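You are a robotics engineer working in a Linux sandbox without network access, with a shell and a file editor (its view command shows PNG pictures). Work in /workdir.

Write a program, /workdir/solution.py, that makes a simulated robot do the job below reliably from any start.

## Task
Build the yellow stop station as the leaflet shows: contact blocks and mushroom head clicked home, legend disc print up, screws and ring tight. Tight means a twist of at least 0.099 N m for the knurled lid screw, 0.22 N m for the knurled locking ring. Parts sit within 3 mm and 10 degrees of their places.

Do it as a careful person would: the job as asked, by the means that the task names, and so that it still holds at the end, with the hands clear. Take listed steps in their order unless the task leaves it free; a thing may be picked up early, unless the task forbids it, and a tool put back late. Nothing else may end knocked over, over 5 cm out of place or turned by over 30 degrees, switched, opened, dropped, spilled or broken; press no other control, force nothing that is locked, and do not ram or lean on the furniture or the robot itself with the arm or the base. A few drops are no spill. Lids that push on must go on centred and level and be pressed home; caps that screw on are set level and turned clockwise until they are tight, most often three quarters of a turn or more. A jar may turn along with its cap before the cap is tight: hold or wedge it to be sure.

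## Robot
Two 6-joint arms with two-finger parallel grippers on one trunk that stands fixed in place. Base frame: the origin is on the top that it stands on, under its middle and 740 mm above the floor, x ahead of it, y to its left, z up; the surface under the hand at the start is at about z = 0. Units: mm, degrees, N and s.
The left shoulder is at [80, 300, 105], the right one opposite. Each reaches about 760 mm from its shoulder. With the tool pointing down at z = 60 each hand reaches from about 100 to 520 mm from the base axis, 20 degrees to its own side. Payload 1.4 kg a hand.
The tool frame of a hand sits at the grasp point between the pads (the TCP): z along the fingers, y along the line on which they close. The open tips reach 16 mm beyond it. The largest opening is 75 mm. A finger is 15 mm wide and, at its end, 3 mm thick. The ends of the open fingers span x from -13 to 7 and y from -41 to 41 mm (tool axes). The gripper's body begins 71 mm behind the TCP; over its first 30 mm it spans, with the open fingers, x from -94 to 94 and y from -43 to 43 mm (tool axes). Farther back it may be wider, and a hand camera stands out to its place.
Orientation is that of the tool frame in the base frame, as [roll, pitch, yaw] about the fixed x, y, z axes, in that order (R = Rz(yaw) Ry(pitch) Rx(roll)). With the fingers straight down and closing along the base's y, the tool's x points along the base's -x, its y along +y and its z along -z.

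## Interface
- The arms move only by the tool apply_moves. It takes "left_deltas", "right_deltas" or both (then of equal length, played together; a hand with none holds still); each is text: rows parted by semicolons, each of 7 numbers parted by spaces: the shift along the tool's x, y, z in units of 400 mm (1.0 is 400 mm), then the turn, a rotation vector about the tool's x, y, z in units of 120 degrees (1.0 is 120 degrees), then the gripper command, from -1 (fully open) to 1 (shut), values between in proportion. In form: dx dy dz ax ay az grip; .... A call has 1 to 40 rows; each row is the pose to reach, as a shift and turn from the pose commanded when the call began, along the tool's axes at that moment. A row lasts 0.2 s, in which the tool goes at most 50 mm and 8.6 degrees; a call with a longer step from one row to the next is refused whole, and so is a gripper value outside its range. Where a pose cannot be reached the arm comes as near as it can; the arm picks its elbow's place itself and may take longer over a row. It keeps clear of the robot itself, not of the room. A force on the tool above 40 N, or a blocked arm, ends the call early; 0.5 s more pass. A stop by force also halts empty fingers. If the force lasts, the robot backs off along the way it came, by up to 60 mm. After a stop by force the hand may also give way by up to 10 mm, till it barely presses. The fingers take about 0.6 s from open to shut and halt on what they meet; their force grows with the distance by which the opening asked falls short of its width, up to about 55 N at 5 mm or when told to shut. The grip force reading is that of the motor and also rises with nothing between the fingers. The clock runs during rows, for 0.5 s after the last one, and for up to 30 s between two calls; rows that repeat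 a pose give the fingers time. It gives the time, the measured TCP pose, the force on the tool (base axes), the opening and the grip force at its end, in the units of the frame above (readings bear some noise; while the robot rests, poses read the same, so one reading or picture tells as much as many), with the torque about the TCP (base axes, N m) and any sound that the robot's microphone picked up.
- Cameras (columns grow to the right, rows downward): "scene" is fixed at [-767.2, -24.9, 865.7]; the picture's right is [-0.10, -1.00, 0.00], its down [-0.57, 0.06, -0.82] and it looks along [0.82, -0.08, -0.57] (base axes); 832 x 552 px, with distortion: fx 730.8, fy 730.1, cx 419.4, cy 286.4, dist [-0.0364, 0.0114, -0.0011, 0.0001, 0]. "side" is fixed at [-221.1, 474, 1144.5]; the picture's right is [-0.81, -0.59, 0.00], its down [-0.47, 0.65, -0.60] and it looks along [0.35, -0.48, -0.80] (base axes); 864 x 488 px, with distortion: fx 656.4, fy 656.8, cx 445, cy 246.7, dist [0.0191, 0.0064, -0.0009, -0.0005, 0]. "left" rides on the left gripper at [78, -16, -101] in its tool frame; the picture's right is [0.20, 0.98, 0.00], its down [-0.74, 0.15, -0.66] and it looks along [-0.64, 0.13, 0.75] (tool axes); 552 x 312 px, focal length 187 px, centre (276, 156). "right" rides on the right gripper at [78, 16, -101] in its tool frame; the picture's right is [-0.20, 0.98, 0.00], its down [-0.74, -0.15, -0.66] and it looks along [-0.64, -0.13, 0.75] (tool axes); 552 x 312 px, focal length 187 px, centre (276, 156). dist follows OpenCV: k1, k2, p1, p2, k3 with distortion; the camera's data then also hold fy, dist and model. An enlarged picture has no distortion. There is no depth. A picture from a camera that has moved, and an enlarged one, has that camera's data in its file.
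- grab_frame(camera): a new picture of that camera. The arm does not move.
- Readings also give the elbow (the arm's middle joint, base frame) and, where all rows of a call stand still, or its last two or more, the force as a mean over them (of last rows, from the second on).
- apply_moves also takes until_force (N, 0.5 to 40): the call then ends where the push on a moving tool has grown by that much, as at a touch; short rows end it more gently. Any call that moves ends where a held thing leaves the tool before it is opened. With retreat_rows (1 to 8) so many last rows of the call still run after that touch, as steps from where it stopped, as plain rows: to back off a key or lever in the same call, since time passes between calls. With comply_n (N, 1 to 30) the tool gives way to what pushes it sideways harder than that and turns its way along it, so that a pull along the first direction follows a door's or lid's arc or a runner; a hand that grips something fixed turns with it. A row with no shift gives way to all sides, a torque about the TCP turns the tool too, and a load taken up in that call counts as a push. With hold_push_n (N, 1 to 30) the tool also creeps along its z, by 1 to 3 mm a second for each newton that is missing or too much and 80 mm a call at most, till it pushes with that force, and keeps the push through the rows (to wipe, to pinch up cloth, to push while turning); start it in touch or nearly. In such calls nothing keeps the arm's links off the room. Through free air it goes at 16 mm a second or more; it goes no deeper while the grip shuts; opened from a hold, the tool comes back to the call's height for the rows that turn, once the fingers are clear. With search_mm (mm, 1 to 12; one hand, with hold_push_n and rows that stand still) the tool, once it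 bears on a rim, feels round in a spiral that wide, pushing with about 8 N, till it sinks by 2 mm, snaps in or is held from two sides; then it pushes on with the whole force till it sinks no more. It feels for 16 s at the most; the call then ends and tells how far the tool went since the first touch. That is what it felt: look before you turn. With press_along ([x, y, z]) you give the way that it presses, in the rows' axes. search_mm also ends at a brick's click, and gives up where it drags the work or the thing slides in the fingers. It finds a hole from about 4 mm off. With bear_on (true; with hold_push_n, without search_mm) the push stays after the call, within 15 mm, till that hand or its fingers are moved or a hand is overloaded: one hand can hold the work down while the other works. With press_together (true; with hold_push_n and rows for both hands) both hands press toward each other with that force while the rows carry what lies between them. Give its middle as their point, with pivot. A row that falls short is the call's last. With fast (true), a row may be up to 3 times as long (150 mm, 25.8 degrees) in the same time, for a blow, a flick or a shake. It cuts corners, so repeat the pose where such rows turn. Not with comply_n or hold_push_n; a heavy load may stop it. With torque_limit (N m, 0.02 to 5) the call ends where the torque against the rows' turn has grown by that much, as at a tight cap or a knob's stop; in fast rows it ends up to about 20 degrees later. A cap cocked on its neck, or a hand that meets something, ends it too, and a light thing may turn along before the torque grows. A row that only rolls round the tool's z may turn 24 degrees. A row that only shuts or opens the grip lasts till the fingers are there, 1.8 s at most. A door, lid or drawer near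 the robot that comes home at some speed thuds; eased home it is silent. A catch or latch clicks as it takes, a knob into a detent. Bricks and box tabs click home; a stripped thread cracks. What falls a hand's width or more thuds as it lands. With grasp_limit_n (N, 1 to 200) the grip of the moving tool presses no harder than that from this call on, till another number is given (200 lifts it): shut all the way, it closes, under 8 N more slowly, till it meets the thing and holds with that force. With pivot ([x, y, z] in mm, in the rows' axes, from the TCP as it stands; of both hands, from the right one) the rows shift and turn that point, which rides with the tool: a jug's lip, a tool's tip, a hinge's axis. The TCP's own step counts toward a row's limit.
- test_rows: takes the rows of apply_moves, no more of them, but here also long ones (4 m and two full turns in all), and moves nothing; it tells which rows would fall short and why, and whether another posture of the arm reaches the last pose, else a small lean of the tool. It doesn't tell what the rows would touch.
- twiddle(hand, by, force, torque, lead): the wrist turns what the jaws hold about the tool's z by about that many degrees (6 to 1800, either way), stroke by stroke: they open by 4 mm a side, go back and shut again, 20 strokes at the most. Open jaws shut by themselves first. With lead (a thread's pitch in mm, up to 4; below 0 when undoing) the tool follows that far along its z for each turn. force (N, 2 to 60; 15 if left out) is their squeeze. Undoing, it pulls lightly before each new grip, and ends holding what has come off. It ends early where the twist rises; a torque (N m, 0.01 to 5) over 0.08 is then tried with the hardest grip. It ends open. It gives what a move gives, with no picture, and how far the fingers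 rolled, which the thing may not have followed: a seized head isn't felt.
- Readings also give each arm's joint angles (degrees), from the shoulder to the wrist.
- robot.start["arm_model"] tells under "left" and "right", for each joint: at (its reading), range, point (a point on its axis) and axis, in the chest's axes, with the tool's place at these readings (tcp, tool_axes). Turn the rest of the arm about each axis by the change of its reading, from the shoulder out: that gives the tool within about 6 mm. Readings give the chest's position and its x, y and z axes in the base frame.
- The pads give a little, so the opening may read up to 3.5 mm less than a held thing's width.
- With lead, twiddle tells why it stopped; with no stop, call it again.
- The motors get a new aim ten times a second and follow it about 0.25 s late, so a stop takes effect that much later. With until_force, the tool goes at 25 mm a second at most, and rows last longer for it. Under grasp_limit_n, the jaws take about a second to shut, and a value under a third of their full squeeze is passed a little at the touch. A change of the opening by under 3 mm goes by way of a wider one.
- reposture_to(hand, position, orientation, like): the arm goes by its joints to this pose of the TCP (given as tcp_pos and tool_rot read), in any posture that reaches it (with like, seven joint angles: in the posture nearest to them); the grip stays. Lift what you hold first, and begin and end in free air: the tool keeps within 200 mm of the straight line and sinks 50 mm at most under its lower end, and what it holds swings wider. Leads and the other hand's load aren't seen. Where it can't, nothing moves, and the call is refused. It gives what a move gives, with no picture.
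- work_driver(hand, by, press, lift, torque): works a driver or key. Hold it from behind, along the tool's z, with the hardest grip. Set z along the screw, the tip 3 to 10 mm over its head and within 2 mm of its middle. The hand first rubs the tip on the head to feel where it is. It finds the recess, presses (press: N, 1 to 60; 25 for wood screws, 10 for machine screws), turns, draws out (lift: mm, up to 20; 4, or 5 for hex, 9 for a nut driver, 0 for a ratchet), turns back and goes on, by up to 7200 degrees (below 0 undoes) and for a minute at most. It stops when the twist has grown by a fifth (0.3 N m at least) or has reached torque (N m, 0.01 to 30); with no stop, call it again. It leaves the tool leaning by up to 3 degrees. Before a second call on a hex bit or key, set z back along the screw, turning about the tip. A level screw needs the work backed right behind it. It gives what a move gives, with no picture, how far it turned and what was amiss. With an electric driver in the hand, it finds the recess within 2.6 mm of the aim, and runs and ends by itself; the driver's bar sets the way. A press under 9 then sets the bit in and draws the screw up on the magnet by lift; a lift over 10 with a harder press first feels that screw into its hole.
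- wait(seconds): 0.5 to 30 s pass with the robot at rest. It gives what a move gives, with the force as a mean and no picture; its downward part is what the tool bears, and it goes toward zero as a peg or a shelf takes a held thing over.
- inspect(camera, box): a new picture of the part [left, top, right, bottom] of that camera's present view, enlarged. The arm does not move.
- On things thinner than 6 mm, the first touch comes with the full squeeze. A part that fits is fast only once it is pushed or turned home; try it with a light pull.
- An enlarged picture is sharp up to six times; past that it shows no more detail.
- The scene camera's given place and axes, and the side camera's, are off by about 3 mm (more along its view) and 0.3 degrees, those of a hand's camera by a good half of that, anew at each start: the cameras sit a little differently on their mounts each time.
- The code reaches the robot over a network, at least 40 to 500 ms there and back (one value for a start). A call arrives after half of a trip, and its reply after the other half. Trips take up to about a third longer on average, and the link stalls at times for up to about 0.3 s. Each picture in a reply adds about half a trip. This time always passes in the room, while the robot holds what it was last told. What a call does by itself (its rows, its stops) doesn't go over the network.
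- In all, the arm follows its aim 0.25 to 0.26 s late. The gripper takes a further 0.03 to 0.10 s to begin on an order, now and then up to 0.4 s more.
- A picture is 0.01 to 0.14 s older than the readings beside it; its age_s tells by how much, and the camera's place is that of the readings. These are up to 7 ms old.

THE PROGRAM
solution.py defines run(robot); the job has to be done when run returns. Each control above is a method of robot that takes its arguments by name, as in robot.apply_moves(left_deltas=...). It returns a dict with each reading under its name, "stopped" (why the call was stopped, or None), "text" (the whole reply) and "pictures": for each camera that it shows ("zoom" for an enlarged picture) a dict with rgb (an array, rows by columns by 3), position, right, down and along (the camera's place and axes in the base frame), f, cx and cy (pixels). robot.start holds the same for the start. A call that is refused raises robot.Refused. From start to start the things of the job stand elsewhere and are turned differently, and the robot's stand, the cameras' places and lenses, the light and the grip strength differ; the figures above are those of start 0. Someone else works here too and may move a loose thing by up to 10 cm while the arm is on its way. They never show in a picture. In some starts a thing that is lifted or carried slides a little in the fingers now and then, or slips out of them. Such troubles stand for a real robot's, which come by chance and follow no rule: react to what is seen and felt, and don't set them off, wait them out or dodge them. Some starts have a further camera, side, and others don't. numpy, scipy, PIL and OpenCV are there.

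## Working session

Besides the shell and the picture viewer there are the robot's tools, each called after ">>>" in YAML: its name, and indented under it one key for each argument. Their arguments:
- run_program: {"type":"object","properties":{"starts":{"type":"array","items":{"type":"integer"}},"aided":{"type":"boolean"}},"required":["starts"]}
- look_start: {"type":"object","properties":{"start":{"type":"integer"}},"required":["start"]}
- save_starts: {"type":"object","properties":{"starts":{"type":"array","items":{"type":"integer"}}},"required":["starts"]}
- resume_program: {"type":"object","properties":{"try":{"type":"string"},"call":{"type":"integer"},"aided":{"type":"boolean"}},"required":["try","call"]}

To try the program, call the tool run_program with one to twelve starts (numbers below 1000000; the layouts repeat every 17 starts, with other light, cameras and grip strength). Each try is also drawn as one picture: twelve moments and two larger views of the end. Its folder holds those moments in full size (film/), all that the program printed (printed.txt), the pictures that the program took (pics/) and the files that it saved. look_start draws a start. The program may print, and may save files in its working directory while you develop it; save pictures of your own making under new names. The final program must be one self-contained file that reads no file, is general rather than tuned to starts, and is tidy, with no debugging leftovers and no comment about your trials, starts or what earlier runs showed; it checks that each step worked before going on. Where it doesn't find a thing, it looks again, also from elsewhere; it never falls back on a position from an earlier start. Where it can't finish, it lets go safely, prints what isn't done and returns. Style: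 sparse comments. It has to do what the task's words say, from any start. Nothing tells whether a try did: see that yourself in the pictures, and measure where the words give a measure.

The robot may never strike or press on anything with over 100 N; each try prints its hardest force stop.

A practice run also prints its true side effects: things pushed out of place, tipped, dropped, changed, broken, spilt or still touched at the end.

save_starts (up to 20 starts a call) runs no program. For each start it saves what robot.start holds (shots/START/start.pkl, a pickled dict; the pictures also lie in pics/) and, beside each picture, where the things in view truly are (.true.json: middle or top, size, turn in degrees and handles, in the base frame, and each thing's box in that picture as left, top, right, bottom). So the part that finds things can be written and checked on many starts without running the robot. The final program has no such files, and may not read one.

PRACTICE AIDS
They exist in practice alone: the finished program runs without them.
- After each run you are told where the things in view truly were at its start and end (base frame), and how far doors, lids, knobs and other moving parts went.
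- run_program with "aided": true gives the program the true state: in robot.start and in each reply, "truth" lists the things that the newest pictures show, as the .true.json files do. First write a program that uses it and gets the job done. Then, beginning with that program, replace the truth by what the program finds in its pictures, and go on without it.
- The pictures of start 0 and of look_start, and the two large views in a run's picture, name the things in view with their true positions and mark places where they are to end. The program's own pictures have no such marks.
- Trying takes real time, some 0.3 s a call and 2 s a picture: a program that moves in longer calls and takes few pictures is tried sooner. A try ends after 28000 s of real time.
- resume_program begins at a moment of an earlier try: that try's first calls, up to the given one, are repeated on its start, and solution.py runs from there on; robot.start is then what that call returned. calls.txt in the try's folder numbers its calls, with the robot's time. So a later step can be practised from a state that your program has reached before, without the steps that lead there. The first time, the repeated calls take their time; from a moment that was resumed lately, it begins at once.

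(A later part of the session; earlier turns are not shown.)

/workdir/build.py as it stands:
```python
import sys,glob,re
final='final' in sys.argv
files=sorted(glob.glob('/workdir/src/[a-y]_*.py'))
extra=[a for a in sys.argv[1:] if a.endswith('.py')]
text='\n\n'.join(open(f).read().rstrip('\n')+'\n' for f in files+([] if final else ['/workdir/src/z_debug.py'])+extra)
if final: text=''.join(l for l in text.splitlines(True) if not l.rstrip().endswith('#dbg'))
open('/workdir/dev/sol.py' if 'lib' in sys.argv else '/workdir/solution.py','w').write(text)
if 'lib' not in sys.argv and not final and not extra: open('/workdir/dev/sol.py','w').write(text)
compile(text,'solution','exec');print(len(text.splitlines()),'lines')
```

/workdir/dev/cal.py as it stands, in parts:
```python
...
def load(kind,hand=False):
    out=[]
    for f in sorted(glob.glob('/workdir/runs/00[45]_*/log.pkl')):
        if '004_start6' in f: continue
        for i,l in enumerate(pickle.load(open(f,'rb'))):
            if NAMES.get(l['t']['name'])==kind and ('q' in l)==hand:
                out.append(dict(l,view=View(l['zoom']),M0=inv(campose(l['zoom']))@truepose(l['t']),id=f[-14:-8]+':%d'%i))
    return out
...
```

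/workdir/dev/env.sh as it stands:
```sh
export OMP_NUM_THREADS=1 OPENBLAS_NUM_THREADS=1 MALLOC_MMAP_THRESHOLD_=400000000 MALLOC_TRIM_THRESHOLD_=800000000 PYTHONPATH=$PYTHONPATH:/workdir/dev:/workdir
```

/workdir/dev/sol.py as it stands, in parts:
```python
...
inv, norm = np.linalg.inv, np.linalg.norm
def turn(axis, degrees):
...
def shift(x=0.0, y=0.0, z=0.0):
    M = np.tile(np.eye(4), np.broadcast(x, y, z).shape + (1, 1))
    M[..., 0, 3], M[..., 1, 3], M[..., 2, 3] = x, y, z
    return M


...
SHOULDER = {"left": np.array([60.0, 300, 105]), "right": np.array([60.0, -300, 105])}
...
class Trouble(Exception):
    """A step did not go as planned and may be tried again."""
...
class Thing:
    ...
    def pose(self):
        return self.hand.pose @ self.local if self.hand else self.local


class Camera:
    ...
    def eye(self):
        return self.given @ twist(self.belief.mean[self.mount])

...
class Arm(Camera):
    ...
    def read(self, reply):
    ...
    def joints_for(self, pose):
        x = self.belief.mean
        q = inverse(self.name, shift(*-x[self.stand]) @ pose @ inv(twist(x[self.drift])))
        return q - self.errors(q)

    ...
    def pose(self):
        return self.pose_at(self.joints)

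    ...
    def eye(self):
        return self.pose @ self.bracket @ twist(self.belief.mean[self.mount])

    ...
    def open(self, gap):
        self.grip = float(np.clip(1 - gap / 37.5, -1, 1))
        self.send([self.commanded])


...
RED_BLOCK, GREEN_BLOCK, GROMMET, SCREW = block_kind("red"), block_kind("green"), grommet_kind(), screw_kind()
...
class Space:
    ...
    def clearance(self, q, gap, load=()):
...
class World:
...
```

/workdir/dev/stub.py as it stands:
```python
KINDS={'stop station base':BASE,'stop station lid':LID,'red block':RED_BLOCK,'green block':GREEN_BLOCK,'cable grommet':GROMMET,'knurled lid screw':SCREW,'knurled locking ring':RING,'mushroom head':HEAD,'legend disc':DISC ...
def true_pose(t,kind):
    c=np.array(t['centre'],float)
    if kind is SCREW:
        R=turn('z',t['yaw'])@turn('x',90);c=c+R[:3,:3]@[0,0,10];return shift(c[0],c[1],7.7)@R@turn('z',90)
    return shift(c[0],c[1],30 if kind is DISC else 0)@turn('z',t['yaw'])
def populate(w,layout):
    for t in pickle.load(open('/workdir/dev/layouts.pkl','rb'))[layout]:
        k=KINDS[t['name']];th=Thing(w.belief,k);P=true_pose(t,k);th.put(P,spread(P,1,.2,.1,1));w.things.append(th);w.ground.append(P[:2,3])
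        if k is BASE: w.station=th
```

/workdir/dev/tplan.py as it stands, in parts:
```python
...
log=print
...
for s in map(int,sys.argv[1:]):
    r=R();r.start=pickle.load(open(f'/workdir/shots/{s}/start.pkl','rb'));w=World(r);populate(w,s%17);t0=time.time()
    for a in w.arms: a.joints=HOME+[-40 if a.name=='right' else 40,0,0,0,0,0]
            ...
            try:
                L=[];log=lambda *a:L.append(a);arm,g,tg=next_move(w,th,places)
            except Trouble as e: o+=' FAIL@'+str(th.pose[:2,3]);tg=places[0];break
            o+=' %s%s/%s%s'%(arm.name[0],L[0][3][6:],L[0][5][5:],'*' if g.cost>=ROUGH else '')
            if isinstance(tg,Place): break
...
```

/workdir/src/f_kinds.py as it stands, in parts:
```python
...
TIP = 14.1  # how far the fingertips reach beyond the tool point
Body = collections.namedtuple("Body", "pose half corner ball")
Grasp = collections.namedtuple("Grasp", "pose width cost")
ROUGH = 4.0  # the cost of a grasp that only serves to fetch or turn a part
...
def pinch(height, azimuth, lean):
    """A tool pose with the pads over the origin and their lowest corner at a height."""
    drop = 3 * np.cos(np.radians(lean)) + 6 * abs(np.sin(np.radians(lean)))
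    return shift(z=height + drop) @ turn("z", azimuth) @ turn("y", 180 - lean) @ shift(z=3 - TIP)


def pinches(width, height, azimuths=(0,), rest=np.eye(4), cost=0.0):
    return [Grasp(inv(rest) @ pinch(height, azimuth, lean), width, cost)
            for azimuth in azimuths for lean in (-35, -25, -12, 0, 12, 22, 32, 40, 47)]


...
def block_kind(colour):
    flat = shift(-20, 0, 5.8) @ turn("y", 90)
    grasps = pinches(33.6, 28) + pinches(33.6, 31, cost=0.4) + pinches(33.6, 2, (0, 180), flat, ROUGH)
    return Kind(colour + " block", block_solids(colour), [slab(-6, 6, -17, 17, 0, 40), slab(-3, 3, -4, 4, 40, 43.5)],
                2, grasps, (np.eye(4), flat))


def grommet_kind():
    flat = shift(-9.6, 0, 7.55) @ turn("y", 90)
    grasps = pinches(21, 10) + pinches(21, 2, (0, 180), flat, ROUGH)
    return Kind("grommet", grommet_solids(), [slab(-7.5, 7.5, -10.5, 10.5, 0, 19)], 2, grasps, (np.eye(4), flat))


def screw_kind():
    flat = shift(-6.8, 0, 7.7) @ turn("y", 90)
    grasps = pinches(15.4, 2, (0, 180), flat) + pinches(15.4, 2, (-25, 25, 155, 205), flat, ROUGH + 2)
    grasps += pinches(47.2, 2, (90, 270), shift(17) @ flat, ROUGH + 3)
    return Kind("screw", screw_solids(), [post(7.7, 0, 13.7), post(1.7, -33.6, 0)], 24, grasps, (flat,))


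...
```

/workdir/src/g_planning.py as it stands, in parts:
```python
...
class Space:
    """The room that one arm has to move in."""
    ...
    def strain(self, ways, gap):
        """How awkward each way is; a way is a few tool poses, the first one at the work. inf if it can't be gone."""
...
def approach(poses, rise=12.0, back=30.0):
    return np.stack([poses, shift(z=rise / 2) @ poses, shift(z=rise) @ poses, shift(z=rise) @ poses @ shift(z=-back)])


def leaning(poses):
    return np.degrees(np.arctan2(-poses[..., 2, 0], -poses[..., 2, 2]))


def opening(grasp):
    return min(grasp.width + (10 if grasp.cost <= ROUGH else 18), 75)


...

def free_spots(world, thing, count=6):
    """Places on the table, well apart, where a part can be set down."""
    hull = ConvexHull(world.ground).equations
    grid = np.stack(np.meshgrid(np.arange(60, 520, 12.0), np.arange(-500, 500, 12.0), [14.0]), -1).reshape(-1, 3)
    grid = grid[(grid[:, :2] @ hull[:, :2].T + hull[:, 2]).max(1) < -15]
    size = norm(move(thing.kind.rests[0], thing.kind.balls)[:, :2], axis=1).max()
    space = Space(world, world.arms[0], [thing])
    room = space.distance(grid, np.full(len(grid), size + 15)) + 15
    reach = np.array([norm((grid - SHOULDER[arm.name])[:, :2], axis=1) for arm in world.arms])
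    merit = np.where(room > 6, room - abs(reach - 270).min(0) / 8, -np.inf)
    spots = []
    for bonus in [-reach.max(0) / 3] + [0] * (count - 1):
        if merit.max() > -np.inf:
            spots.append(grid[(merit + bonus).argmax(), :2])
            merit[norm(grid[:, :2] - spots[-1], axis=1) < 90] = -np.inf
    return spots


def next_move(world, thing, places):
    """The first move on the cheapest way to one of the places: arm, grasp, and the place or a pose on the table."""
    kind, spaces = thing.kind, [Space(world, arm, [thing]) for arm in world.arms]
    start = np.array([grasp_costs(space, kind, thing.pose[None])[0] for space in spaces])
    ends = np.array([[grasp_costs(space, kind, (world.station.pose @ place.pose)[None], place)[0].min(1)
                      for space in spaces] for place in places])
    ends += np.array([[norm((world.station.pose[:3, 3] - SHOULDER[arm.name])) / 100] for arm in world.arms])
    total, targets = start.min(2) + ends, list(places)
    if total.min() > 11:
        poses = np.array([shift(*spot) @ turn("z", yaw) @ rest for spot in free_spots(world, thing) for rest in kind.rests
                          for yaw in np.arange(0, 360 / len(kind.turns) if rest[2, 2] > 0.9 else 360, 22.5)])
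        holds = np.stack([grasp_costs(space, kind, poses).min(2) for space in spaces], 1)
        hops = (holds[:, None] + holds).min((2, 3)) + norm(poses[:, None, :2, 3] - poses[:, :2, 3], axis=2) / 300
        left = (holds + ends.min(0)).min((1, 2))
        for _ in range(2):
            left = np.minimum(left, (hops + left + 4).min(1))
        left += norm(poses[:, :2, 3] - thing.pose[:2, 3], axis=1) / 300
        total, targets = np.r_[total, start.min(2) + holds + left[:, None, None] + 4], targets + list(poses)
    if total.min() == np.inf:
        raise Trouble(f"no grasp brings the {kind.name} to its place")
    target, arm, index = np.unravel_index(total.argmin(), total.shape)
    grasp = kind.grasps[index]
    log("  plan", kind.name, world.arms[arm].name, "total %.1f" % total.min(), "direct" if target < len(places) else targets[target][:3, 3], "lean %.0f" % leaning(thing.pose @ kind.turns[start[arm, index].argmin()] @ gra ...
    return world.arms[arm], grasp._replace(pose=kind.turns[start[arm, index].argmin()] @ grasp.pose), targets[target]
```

View /tmp/a.png

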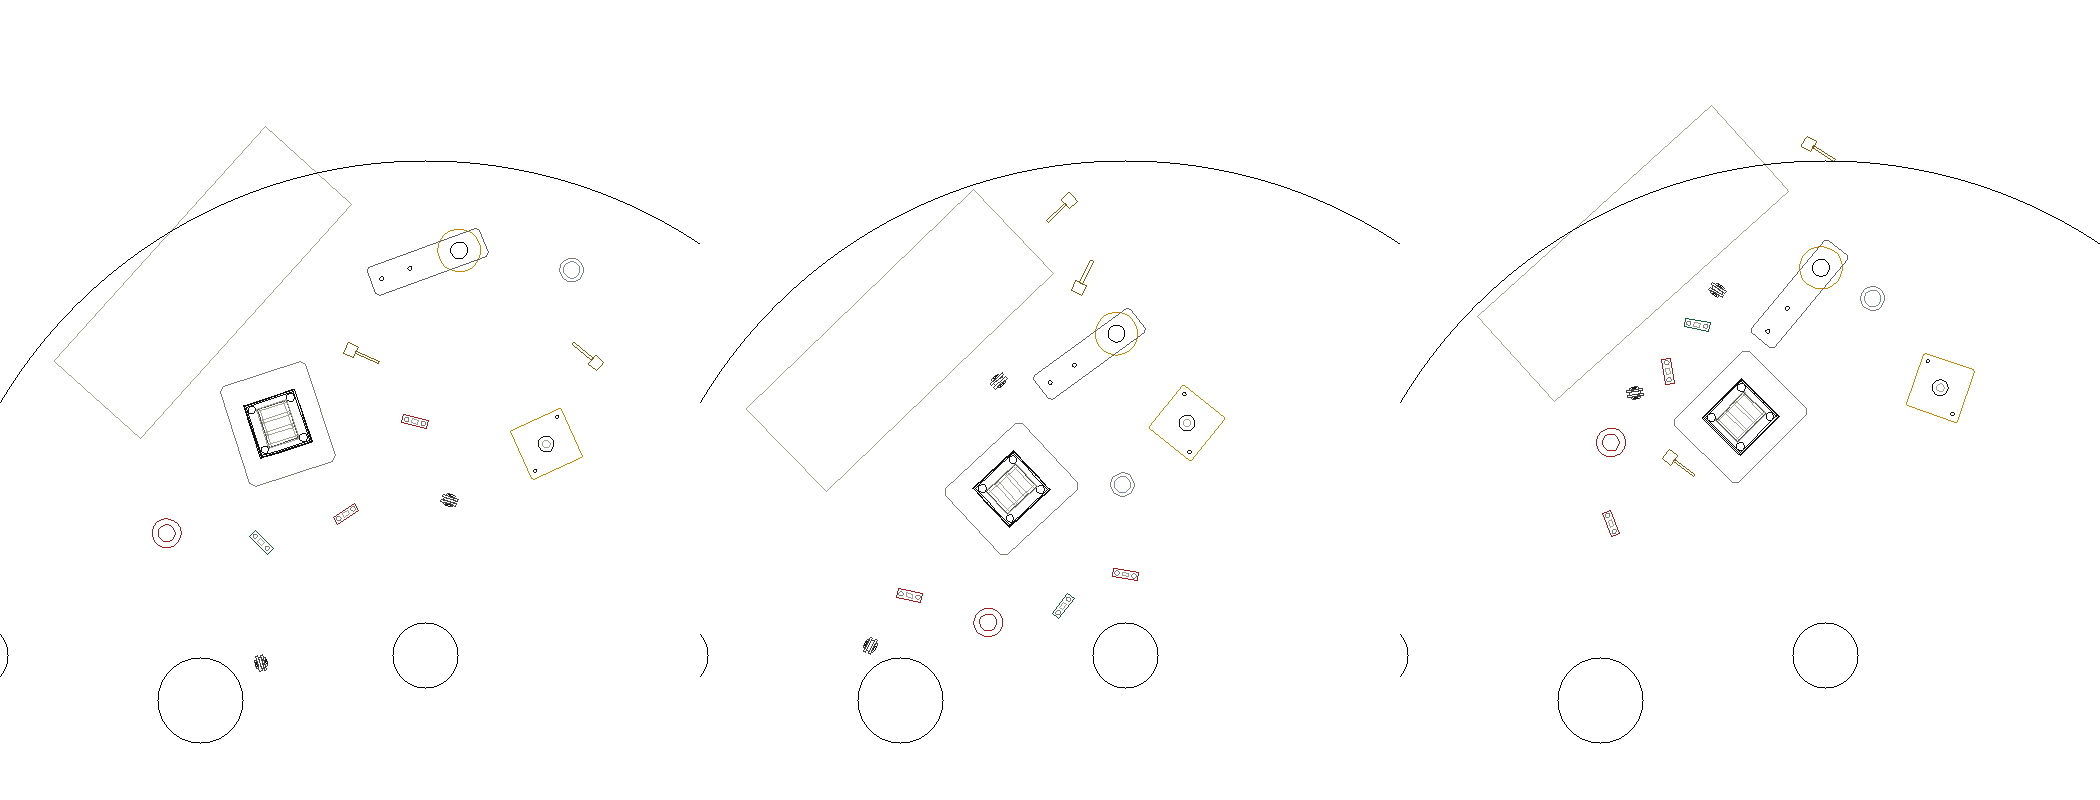

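```bash
cd /workdir; . dev/env.sh
python3 - <<'EOF'
import re
p='src/f_kinds.py';s=open(p).read()
s=s.replace('''Grasp = collections.namedtuple("Grasp", "pose width cost")''','''Grasp = collections.namedtuple("Grasp", "pose width cost skew")  # skew: how far the closing jaws can turn the part''')
s=s.replace('''def pinches(width, height, azimuths=(0,), rest=np.eye(4), cost=0.0):
    return [Grasp(inv(rest) @ pinch(height, azimuth, lean), width, cost)''','''def pinches(width, height, azimuths=(0,), rest=np.eye(4), cost=0.0, skew=0):
    return [Grasp(inv(rest) @ pinch(height, azimuth, lean), width, cost, skew)''')
s=s.replace('''    grasps = pinches(33.6, 28) + pinches(33.6, 31, cost=0.4) + pinches(33.6, 2, (0, 180), flat, ROUGH)
''','''    grasps = pinches(33.6, 28) + pinches(33.6, 31, cost=0.4) + pinches(11.6, 24, (90,), cost=ROUGH, skew=15)
    grasps += pinches(33.6, 2, (0, 180), flat, ROUGH)
''')
s=s.replace('''    grasps = pinches(21, 10) + pinches(21, 2, (0, 180), flat, ROUGH)
''','''    grasps = pinches(21, 10, skew=15) + pinches(15, 4, (90,), cost=ROUGH, skew=15)
    grasps += pinches(21, 2, (0, 180), flat, ROUGH, 15)
''')
s=s.replace('''    grasps = pinches(15.4, 2, (0, 180), flat) + pinches(15.4, 2, (-25, 25, 155, 205), flat, ROUGH + 2)
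    grasps += pinches(47.2, 2, (90, 270), shift(17) @ flat, ROUGH + 3)
''','''    grasps = pinches(15.4, 2, (0, 180), flat, skew=30) + pinches(3.4, 2, (0, 180), shift(31) @ flat, ROUGH + 2, 45)
''')
open(p,'w').write(s)
p='src/g_planning.py';s=open(p).read()
a=s.index('def opening(grasp)');b=s.index('def free_spots')
s=s[:a]+'''def skewed(tools, degrees):
    """Tool poses turned about the vertical through the pads."""
    pads = shift(*np.moveaxis((tools @ shift(z=TIP - 3))[..., :3, 3], -1, 0))
    return pads @ turn("z", degrees) @ inv(pads) @ tools if degrees else tools


def opening(grasp, skew=0):
    return min(grasp.width + 10 + abs(skew) / 2.5, 75)


Place = collections.namedtuple("Place", "pose release entry clear lean force")
SKEWS = (0, -15, 15, -30, 30, -45, 45)


def grasp_costs(space, kind, poses, place=None, skew=0):
    """For each pose of a part, each of its grasps and each of its like turns, the cost of holding it so."""
    tools = skewed(poses[:, None, None] @ kind.turns @ np.array([g.pose for g in kind.grasps])[:, None], skew)
    cost = np.zeros(tools.shape[:3]) + [[g.cost / 2 + abs(skew) / 6 if g.skew >= abs(skew) else np.inf]
                                        for g in kind.grasps]
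    gaps = np.zeros(cost.shape) + [[g.width + 5 if place else opening(g, skew)] for g in kind.grasps]
    usable = (abs(tools[..., 2, 1]) < 0.1) & (tools[..., 2, 2] < -0.5) & (cost < (ROUGH / 2 if place else np.inf))
    if place:
        cost += np.square((leaning(tools) - place.lean) / 20)
        ways = approach(shift(z=place.release) @ tools[usable], place.clear - place.release, 0)
    else:
        cost += np.square((leaning(tools) - 10) / 50)
        ways = approach(tools[usable])
    cost[usable] += space.strain(ways, gaps[usable])
    return np.where(usable, cost, np.inf)


'''+s[b:]
a=s.index('def next_move')
s=s[:a]+'''def next_move(world, thing, places):
    """The first move on the cheapest way to one of the places: arm, grasp, skew, and a place or a pose on the table."""
    kind, spaces, station = thing.kind, [Space(world, arm, [thing]) for arm in world.arms], world.station.pose
    picks = np.array([[grasp_costs(space, kind, thing.pose[None], skew=skew)[0] for space in spaces] for skew in SKEWS])
    ends = np.array([[grasp_costs(space, kind, (station @ place.pose)[None], place)[0].min(1)
                      + norm(station[:3, 3] - SHOULDER[space.arm.name]) / 100 for space in spaces] for place in places])
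    total, targets = picks.min((0, 3)) + ends, list(places)
    if total.min() > ends.min() + 7:
        poses = np.array([shift(*spot) @ turn("z", yaw) @ rest for spot in free_spots(world, thing) for rest in kind.rests
                          for yaw in np.arange(0, 360 / len(kind.turns) if rest[2, 2] > 0.9 else 360, 22.5)])
        holds = np.stack([grasp_costs(space, kind, poses).min(2) for space in spaces], 1)
        hops = (holds[:, None] + holds).min((2, 3)) + norm(poses[:, None, :2, 3] - poses[:, :2, 3], axis=2) / 300
        rest = (holds + ends.min(0)).min((1, 2))
        for _ in range(2):
            rest = np.minimum(rest, (hops + rest + 5).min(1))
        rest += norm(poses[:, :2, 3] - thing.pose[:2, 3], axis=1) / 300
        total, targets = np.r_[total, picks.min((0, 3)) + holds + rest[:, None, None] + 5], targets + list(poses)
    if total.min() == np.inf:
        raise Trouble(f"no grasp brings the {kind.name} to its place")
    target, arm, index = np.unravel_index(total.argmin(), total.shape)
    skew, like = np.unravel_index(picks[:, arm, index].argmin(), picks[:, arm, index].shape)
    grasp = kind.grasps[index]._replace(pose=kind.turns[like] @ kind.grasps[index].pose)
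    log("  plan", kind.name, world.arms[arm].name, "total %.1f" % total.min(), "direct" if target < len(places) else targets[target][:3, 3], "lean %.0f" % leaning(thing.pose @ grasp.pose), "w", grasp.width, grasp.cost, "skew", SKEWS[skew])  #dbg
    return world.arms[arm], grasp, SKEWS[skew], targets[target]
'''
open(p,'w').write(s)
p='dev/tplan.py';s=open(p).read()
s=s.replace('arm,g,tg=','arm,g,sk,tg=').replace("'*' if g.cost>=ROUGH else '')","('*' if g.cost>=ROUGH else '')+('s%d'%sk if sk else ''))")
open(p,'w').write(s)
EOF
python3 build.py lib; python3 dev/tplan.py 0 1 5 6 12 15
```

```text
999 lines
== layout 0 [ 303. -132.]
   red b r4.3/12 | green r3.7/12 | red b r4.2/12 | gromm r6.0/12s15 | gromm r3.7/12 | lid r3.2/12 | screw r12.8/-35s30 | screw r13.1/-35s30 | legen r4.1/22 | ring r3.9/12 | mushr r3.2/12 2s
== layout 1 [ 392. -185.]
   red b r4.9/12 | green r4.3/12 | red b r5.0/12 | gromm r4.5/22 | gromm r4.2/12 | lid r4.0/12 | screw r15.5/12 r8.5/-35 | screw r21.4/47s-15 r9.5/-35 | legen r4.6/22 | ring r4.5/12 | mushr r3.8/12 5s
== layout 5 [ 369. -103.]
   red b r4.7/12 | green r4.4/12 | red b r4.9/12 | gromm r4.0/12 | gromm r7.9/32s15 | lid r3.8/12 | screw r8.8/-35 | screw r15.8/12 r8.7/-35 | legen r4.8/22 | ring r5.2/22 | mushr r3.9/12 3s
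== layout 6 [ 282. -148.]
   red b r4.3/12 | green l6.6/32 | red b r8.7/-25 | gromm r3.3/12 | gromm l8.2/40 | lid r3.0/12 | screw r15.2/22 r7.8/-35 | screw FAIL@[ 661.95 -220.19] | legen r3.6/12 | ring r3.6/12 | mushr r2.9/12 5s
== layout 12 [ 288. -193.]
   red b r3.8/12 | green r3.3/12 | red b r4.3/22 | gromm r3.1/12 | gromm r3.3/12 | lid r2.8/12 | screw r17.1/12s15 r7.6/-35 | screw r7.8/-35 | legen r3.5/12 | ring r3.5/12 | mushr r2.8/12 3s
== layout 15 [ 378. -187.]
   red b r4.7/12 | green r4.3/12 | red b r5.1/12 | gromm r4.4/22 | gromm r4.1/12 | lid r3.7/12 | screw r15.2/12 r8.3/-35 | screw FAIL@[ 738.3  -283.52] | legen r4.5/22 | ring r4.3/12 | mushr r3.6/12 5s
```

```bash
cd /workdir; . dev/env.sh
cat > dev/t1.py <<'EOF'
exec(open('/workdir/dev/sol.py').read());exec(open('/workdir/dev/stub.py').read())
import sys
class R: pass
for s in (6,15):
    r=R();r.start=pickle.load(open(f'/workdir/shots/{s}/start.pkl','rb'));w=World(r);populate(w,s%17)
    th=max([t for t in w.things if t.kind is SCREW],key=lambda t:t.pose[0,3]);arm=w.arms[0];sp=Space(w,arm,[th])
    for g in SCREW.grasps:
        for sk in SKEWS+(-60,60):
            T=skewed(th.pose@g.pose,sk);q=arm.joints_for(approach(T))
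            if not np.isnan(q).any(): print(s,g.width,sk,'%.0f'%leaning(T),q[0],sp.clearance(q,opening(g,sk)))
EOF
python3 dev/t1.py
```

```text
6 15.4 30 145 [  13.39  116.57   27.31 -112.5   106.35  -24.77] [-219.67 -213.67 -207.67 -232.42]
6 15.4 45 145 [   9.36  109.19   44.02 -118.65   95.92   -8.52] [-217.44 -211.44 -205.44 -230.04]
6 15.4 60 145 [   5.03  109.01   44.45 -118.79   84.87    7.37] [-217.36 -211.36 -205.36 -229.95]
6 3.4 30 145 [  16.62  110.6    41.47 -121.54  108.01  -27.67] [-220.24 -214.24 -208.24 -233.03]
6 3.4 45 145 [  12.55  105.47   53.95 -125.18   97.72  -11.17] [-217.67 -211.67 -205.67 -230.29]
6 3.4 60 145 [   8.05  104.78   55.69 -125.62   86.59    4.88] [-217.22 -211.22 -205.22 -229.8 ]
```

```bash
cd /workdir; . dev/env.sh
sed -i "s/return shift(c\[0\],c\[1\],7.7)@R@turn('z',90)/return shift(c[0],c[1],7.7)@turn('z',t['yaw']-90)@turn('y',90)/" dev/stub.py; python3 dev/t1.py
```

```text
6 15.4 15 40 [ 12.2   65.55  33.41  49.58 116.1   35.73] [-32.13 -29.13 -26.13 -19.45]
6 15.4 30 40 [ 10.38  57.3   50.15  35.62 106.6   20.81] [-3.13 -3.13 -3.13 -5.66]
6 15.4 45 40 [ 8.25 54.26 56.33 29.78 95.93  7.11] [-1.09 -0.33  0.8   3.15]
6 15.4 60 40 [ 5.99 54.16 56.53 29.59 84.86 -6.15] [ 2.48  8.48 10.16 14.6 ]
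6 15.4 15 47 [ 13.61  56.79  53.63  32.22 120.91  33.94] [-39.91 -36.91 -33.91 -24.68]
6 15.4 30 47 [ 11.33  50.7   66.14  19.54 109.62  19.42] [-10.99 -10.99 -10.99 -11.56]
6 15.4 45 47 [ 8.6  48.07 71.57 13.76 97.    6.58] [-6.54 -5.12 -3.35  1.92]
6 15.4 60 47 [ 5.69 47.98 71.75 13.57 83.93 -5.69] [1.46 5.35 6.33 8.57]
6 15.4 0 -35 [  18.8    68.97   34.99   59.43  121.27 -119.87] [-62.   -59.88 -59.88 -61.73]
6 15.4 15 -35 [  16.62   54.3    64.21   36.22  115.07 -138.08] [-53.46 -50.46 -47.46 -33.19]
6 15.4 30 -35 [  13.39   47.41   77.89   23.31  106.35 -155.23] [-33.41 -32.57 -29.57 -16.13]
6 15.4 45 -35 [   9.36   44.22   84.23   16.99   95.92 -171.48] [-16.18 -13.18 -10.85  -1.48]
6 15.4 60 -35 [  5.03  44.11  84.44  16.78  84.87 172.63] [-2.92 -0.98  0.58 14.08]
6 15.4 15 -25 [  14.77   60.98   45.81   55.19  107.63 -137.04] [-45.67 -42.67 -39.67 -26.37]
6 15.4 30 -25 [  12.12   53.19   60.95   43.51  101.49 -154.16] [-29.28 -27.04 -24.04 -12.6 ]
6 15.4 45 -25 [   8.89   49.81   67.43   38.09   94.16 -171.02] [-11.5   -8.5   -5.69   3.22]
6 15.4 60 -25 [  5.44  49.7   67.64  37.91  86.39 172.23] [ 0.2   1.75  3.63 14.96]
6 3.4 30 32 [ 12.    63.14  35.64  52.34 104.41  24.27] [-24.37 -24.37 -24.37 -12.41]
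6 3.4 45 32 [10.53 59.17 43.63 45.72 96.08  9.81] [-22.87 -19.87 -16.87  -6.85]
6 3.4 60 32 [ 8.95 58.62 44.75 44.73 87.33 -4.28] [-12.13 -11.47 -11.47  -0.22]
6 3.4 15 40 [ 15.02  58.54  46.71  44.52 117.55  38.44] [-32.13 -31.82 -31.82 -22.89]
6 3.4 30 40 [ 13.22  52.1   59.68  32.   108.29  23.19] [-31.79 -28.79 -25.79 -14.64]
6 3.4 45 40 [11.05 49.2  65.53 25.89 97.71  9.29] [-18.81 -16.35 -16.35  -5.97]
6 3.4 60 40 [ 8.72 48.76 66.44 24.93 86.61 -4.05] [-15.65 -13.79 -10.79  -0.06]
6 3.4 0 47 [ 18.13  65.15  35.74  54.03 131.15  54.58] [-72.58 -69.58 -66.58 -56.35]
6 3.4 15 47 [ 16.56  52.55  61.28  30.28 122.66  36.71] [-40.59 -40.59 -39.82 -26.42]
6 3.4 30 47 [ 14.3   46.77  73.1   17.33 111.65  21.72] [-31.02 -28.02 -25.02 -14.57]
6 3.4 45 47 [11.52 44.03 78.75 10.92 99.12  8.61] [-21.09 -21.09 -18.63  -8.54]
6 3.4 60 47 [ 8.51 43.6  79.63  9.9  85.99 -3.75] [-14.21 -11.21  -8.92   0.89]
6 3.4 0 -35 [  21.85   63.93   44.73   56.55  122.09 -116.42] [-80.01 -77.01 -74.01 -61.73]
6 3.4 15 -35 [  19.8    51.16   69.89   35.07  116.39 -134.87] [-53.46 -50.46 -47.46 -31.32]
6 3.4 30 -35 [  16.62   44.29   83.41   21.77  108.01 -152.33] [-37.37 -34.37 -31.37 -15.96]
6 3.4 45 -35 [  12.55   40.83   90.24   14.69   97.72 -168.83] [-23.06 -20.81 -20.49  -6.9 ]
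6 3.4 60 -35 [  8.05  40.27  91.33  13.54  86.59 175.12] [-16.61 -14.35 -11.35  -0.84]
6 3.4 15 -25 [  17.81   56.16   54.87   51.9   108.54 -134.  ] [-45.67 -42.67 -39.67 -24.48]
6 3.4 30 -25 [  15.18   49.08   68.4    40.77  102.64 -151.25] [-33.18 -30.18 -27.18 -13.76]
6 3.4 45 -25 [  11.91   45.6    74.98   34.98   95.42 -168.26] [-19.54 -16.54 -16.46  -8.26]
6 3.4 60 -25 [  8.34  45.05  76.02  34.04  87.61 174.87] [-13.9  -13.9  -12.75   0.56]
6 3.4 30 -12 [  13.2    64.07   34.52   70.91   95.82 -151.33] [-28.39 -26.83 -23.91 -13.89]
6 3.4 45 -12 [  11.04   59.52   43.34   65.4    92.49 -168.21] [-19.49 -19.28 -18.62  -6.52]
6 3.4 60 -12 [  8.72  58.87  44.57  64.6   88.9  174.84] [-15.05 -12.62  -9.95  -0.79]
15 15.4 -30 -35 [ -4.33  72.73  29.16  47.5   72.14 152.6 ] [ 0.66  3.06  6.5  20.  ]
15 15.4 -45 -35 [ -0.91  63.47  47.99  34.33  82.07 168.53] [ 0.34  2.76  6.24 19.15]
15 15.4 -60 -35 [   2.85   62.17   50.63   32.29   92.78 -176.03] [-10.22  -7.22  -6.97   7.05]
15 3.4 -45 47 [ -2.67  67.37  34.94  31.78  78.61 -10.83] [-19.54 -20.46 -14.46   6.97]
15 3.4 -60 47 [-0.06 65.15 39.5  28.36 91.42  1.33] [-25.57 -23.46 -17.46   3.28]
15 3.4 -30 -35 [ -7.2   65.48  43.38  41.36  70.69 149.98] [-0.22  2.26  5.8  20.  ]
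15 3.4 -45 -35 [ -3.77  58.39  57.74  30.03  80.47 166.13] [-15.61  -9.82  -3.9   17.53]
15 3.4 -60 -35 [   0.08   56.73   61.1    27.19   91.19 -178.29] [-13.65  -8.63  -3.06  17.57]
15 3.4 -60 -25 [  -0.     70.04   28.88   56.1    90.84 -178.19] [ 2.41  8.41 14.41 20.  ]
```

```bash
cd /workdir; . dev/env.sh
python3 - <<'EOF'
import re
p='src/f_kinds.py';s=open(p).read()
s=s.replace('flat, skew=30) + pinches(3.4, 2, (0, 180), shift(31) @ flat, ROUGH + 2, 45)','flat, skew=60) + pinches(3.4, 2, (0, 180), shift(33) @ flat, ROUGH + 2, 60)')
s=s.replace('(-35, -25, -12, 0, 12, 22, 32, 40, 47)','(-35, -25, -12, 0, 12, 22, 32, 40, 46, 50)')
open(p,'w').write(s)
p='src/g_planning.py';s=open(p).read()
a=s.index('def skewed');b=s.index('def free_spots')
s=s[:a]+'''def skewed(tools, degrees, up):
    """Tool poses turned about the vertical through the pads, and raised."""
    pads = (tools @ shift(z=TIP - 3))[..., :3, 3].T
    return shift(z=up) @ shift(*pads) @ turn("z", degrees) @ shift(*-pads) @ tools


def opening(grasp, skew=0):
    return min(grasp.width + 10 + abs(skew) / 4, 75)


Place = collections.namedtuple("Place", "pose release entry clear lean force")
MAKESHIFTS = [(skew, up) for skew in range(-60, 61, 5) for up in (0, 1.5, 3)]


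def grasp_costs(space, kind, poses, place=None, makeshift=None):
    """For each pose of a part, each of its grasps and each of its like turns, the cost of holding it so."""
    skew, up = makeshift or (0, 0)
    tools = poses[:, None, None] @ kind.turns @ np.array([g.pose for g in kind.grasps])[:, None]
    cost = 12 * abs(tools[..., 2, 1]) + [[g.cost / 2 + abs(skew) / 6 + up if g.skew >= abs(skew) else np.inf]
                                         for g in kind.grasps]
    gaps = np.zeros(cost.shape) + [[g.width + 5 if place else opening(g, skew)] for g in kind.grasps]
    usable = (abs(tools[..., 2, 1]) < (0.55 if makeshift else 0.1)) & (tools[..., 2, 2] < -0.5)
    usable &= cost < (ROUGH / 2 if place else np.inf)
    if place:
        cost += np.square((leaning(tools) - place.lean) / 20)
        ways = approach(shift(z=place.release) @ tools[usable], place.clear - place.release, 0)
    else:
        cost += np.square((leaning(tools) - 10) / 50)
        ways = approach(skewed(tools[usable], skew, up))
    cost[usable] += space.strain(ways, gaps[usable])
    return np.where(usable, cost, np.inf)


'''+s[b:]
s=s.replace('''    picks = np.array([[grasp_costs(space, kind, thing.pose[None], skew=skew)[0] for space in spaces] for skew in SKEWS])
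''','''    for variants in ([None], MAKESHIFTS):
        picks = np.array([[grasp_costs(space, kind, thing.pose[None], None, v)[0] for space in spaces] for v in variants])
        if picks.min() < 6:
            break
''')
s=s.replace("skew, like = np.unr","variant, like = np.unr").replace('"skew", SKEWS[skew])','variants[variant], "tilt %.2f" % (thing.pose @ grasp.pose)[2, 1])').replace("grasp, SKEWS[skew], targets","grasp, variants[variant] or (0, 0), targets")
open(p,'w').write(s)
p='dev/tplan.py';s=open(p).read()
s=s.replace("('s%d'%sk if sk else '')","(str(sk)+L[0][-1] if any(sk) else '')")
s=s.replace("populate(w,s%17);","populate(w,s%17);w.belief.mean[w.arms[0].stand]=[float(os.environ.get('DX',0)),0,0];")
open(p,'w').write(s)
EOF
python3 build.py lib; python3 dev/tplan.py 0 1 5 6 12 15; DX=-10 python3 dev/tplan.py 6 13 15;DX=10 python3 dev/tplan.py 6 15
```

```text
1004 lines
== layout 0 [ 303. -132.]
   red b r4.3/12 | green r3.7/12 | red b r4.2/12 | gromm r7.7/-12 | gromm r3.7/12 | lid r3.2/12 | screw r15.7/-12 r8.0/-35 | screw r15.4/12 r7.9/-35 | legen r4.1/22 | ring r3.9/12 | mushr r3.2/12 4s
== layout 1 [ 392. -185.]
   red b r4.9/12 | green r4.3/12 | red b r5.0/12 | gromm r4.5/22 | gromm r4.2/12 | lid r4.0/12 | screw r15.5/12 r8.5/-35 | screw r17.6/-35(50, 0)tilt 0.00 | legen r4.6/22 | ring r4.5/12 | mushr r3.8/12 6s
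== layout 5 [ 369. -103.]
   red b r4.7/12 | green r4.4/12 | red b r4.9/12 | gromm r4.0/12 | gromm r14.6/-12* r4.2/12 | lid r3.8/12 | screw r8.8/-35 | screw r15.8/12 r8.7/-35 | legen r4.8/22 | ring r5.2/22 | mushr r3.9/12 4s
== layout 6 [ 282. -148.]
   red b r4.3/12 | green l6.6/32 | red b r8.7/-25 | gromm r3.3/12 | gromm l8.2/40 | lid r3.0/12 | screw r15.2/22 r7.8/-35 | screw r25.4/40(50, 0)tilt 0.00 r7.9/-35 | legen r3.6/12 | ring r3.6/12 | mushr r2.9/12 5s
== layout 12 [ 288. -193.]
   red b r3.8/12 | green r3.3/12 | red b r4.3/22 | gromm r3.1/12 | gromm r3.3/12 | lid r2.8/12 | screw r16.2/-35(-50, 0)tilt 0.00 | screw r7.8/-35 | legen r3.5/12 | ring r3.5/12 | mushr r2.8/12 5s
== layout 15 [ 378. -187.]
   red b r4.7/12 | green r4.3/12 | red b r5.1/12 | gromm r4.4/22 | gromm r4.1/12 | lid r3.7/12 | screw r15.2/12 r8.3/-35 | screw r32.8/46*(-15, 1.5)tilt -0.26 r9.4/-35 | legen r4.5/22 | ring r4.3/12 | mushr r3.6/12 5s
== layout 6 [ 282. -148.]
   red b r4.3/12 | green l6.1/22 | red b r5.9/-12 | gromm r3.3/12 | gromm l8.2/40 | lid r3.0/12 | screw r15.2/22 r7.8/-35 | screw r25.4/40(50, 0)tilt 0.00 r7.8/-35 | legen r3.6/12 | ring r3.6/12 | mushr r3.0/12 5s
== layout 13 [ 361. -163.]
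   red b r4.4/12 | green r3.9/12 | red b r4.6/12 | gromm r3.7/12 | gromm r4.0/12 | lid r3.5/12 | screw r15.6/46 | screw r15.1/12 r8.3/-35 | legen r5.3/32 | ring r4.3/12 | mushr r3.5/12 4s
== layout 15 [ 378. -187.]
   red b r4.7/12 | green r4.3/22 | red b r5.2/12 | gromm r4.4/22 | gromm r4.1/12 | lid r3.7/12 | screw r15.3/12 r8.3/-35 | screw r33.9/40*(0, 3)tilt -0.50 r9.1/-35 | legen r4.5/22 | ring r4.4/12 | mushr r3.6/12 5s
== layout 6 [ 282. -148.]
   red b r4.3/12 | green l6.6/32 | red b r11.6/-35 | gromm r3.3/12 | gromm l8.2/40 | lid r3.0/12 | screw r15.2/12 r7.8/-35 | screw r22.6/32(35, 0)tilt 0.00 r7.9/-35 | legen r3.6/12 | ring r3.6/12 | mushr r2.9/12 8s
== layout 15 [ 378. -187.]
   red b r4.7/12 | green r4.2/12 | red b r5.0/12 | gromm r4.4/22 | gromm r4.1/12 | lid r3.7/12 | screw r15.2/12 r8.3/-35 | screw r29.0/46(-20, 3)tilt -0.26 r9.2/-35 | legen r4.5/22 | ring r4.3/12 | mushr r3.6/12 4s
```

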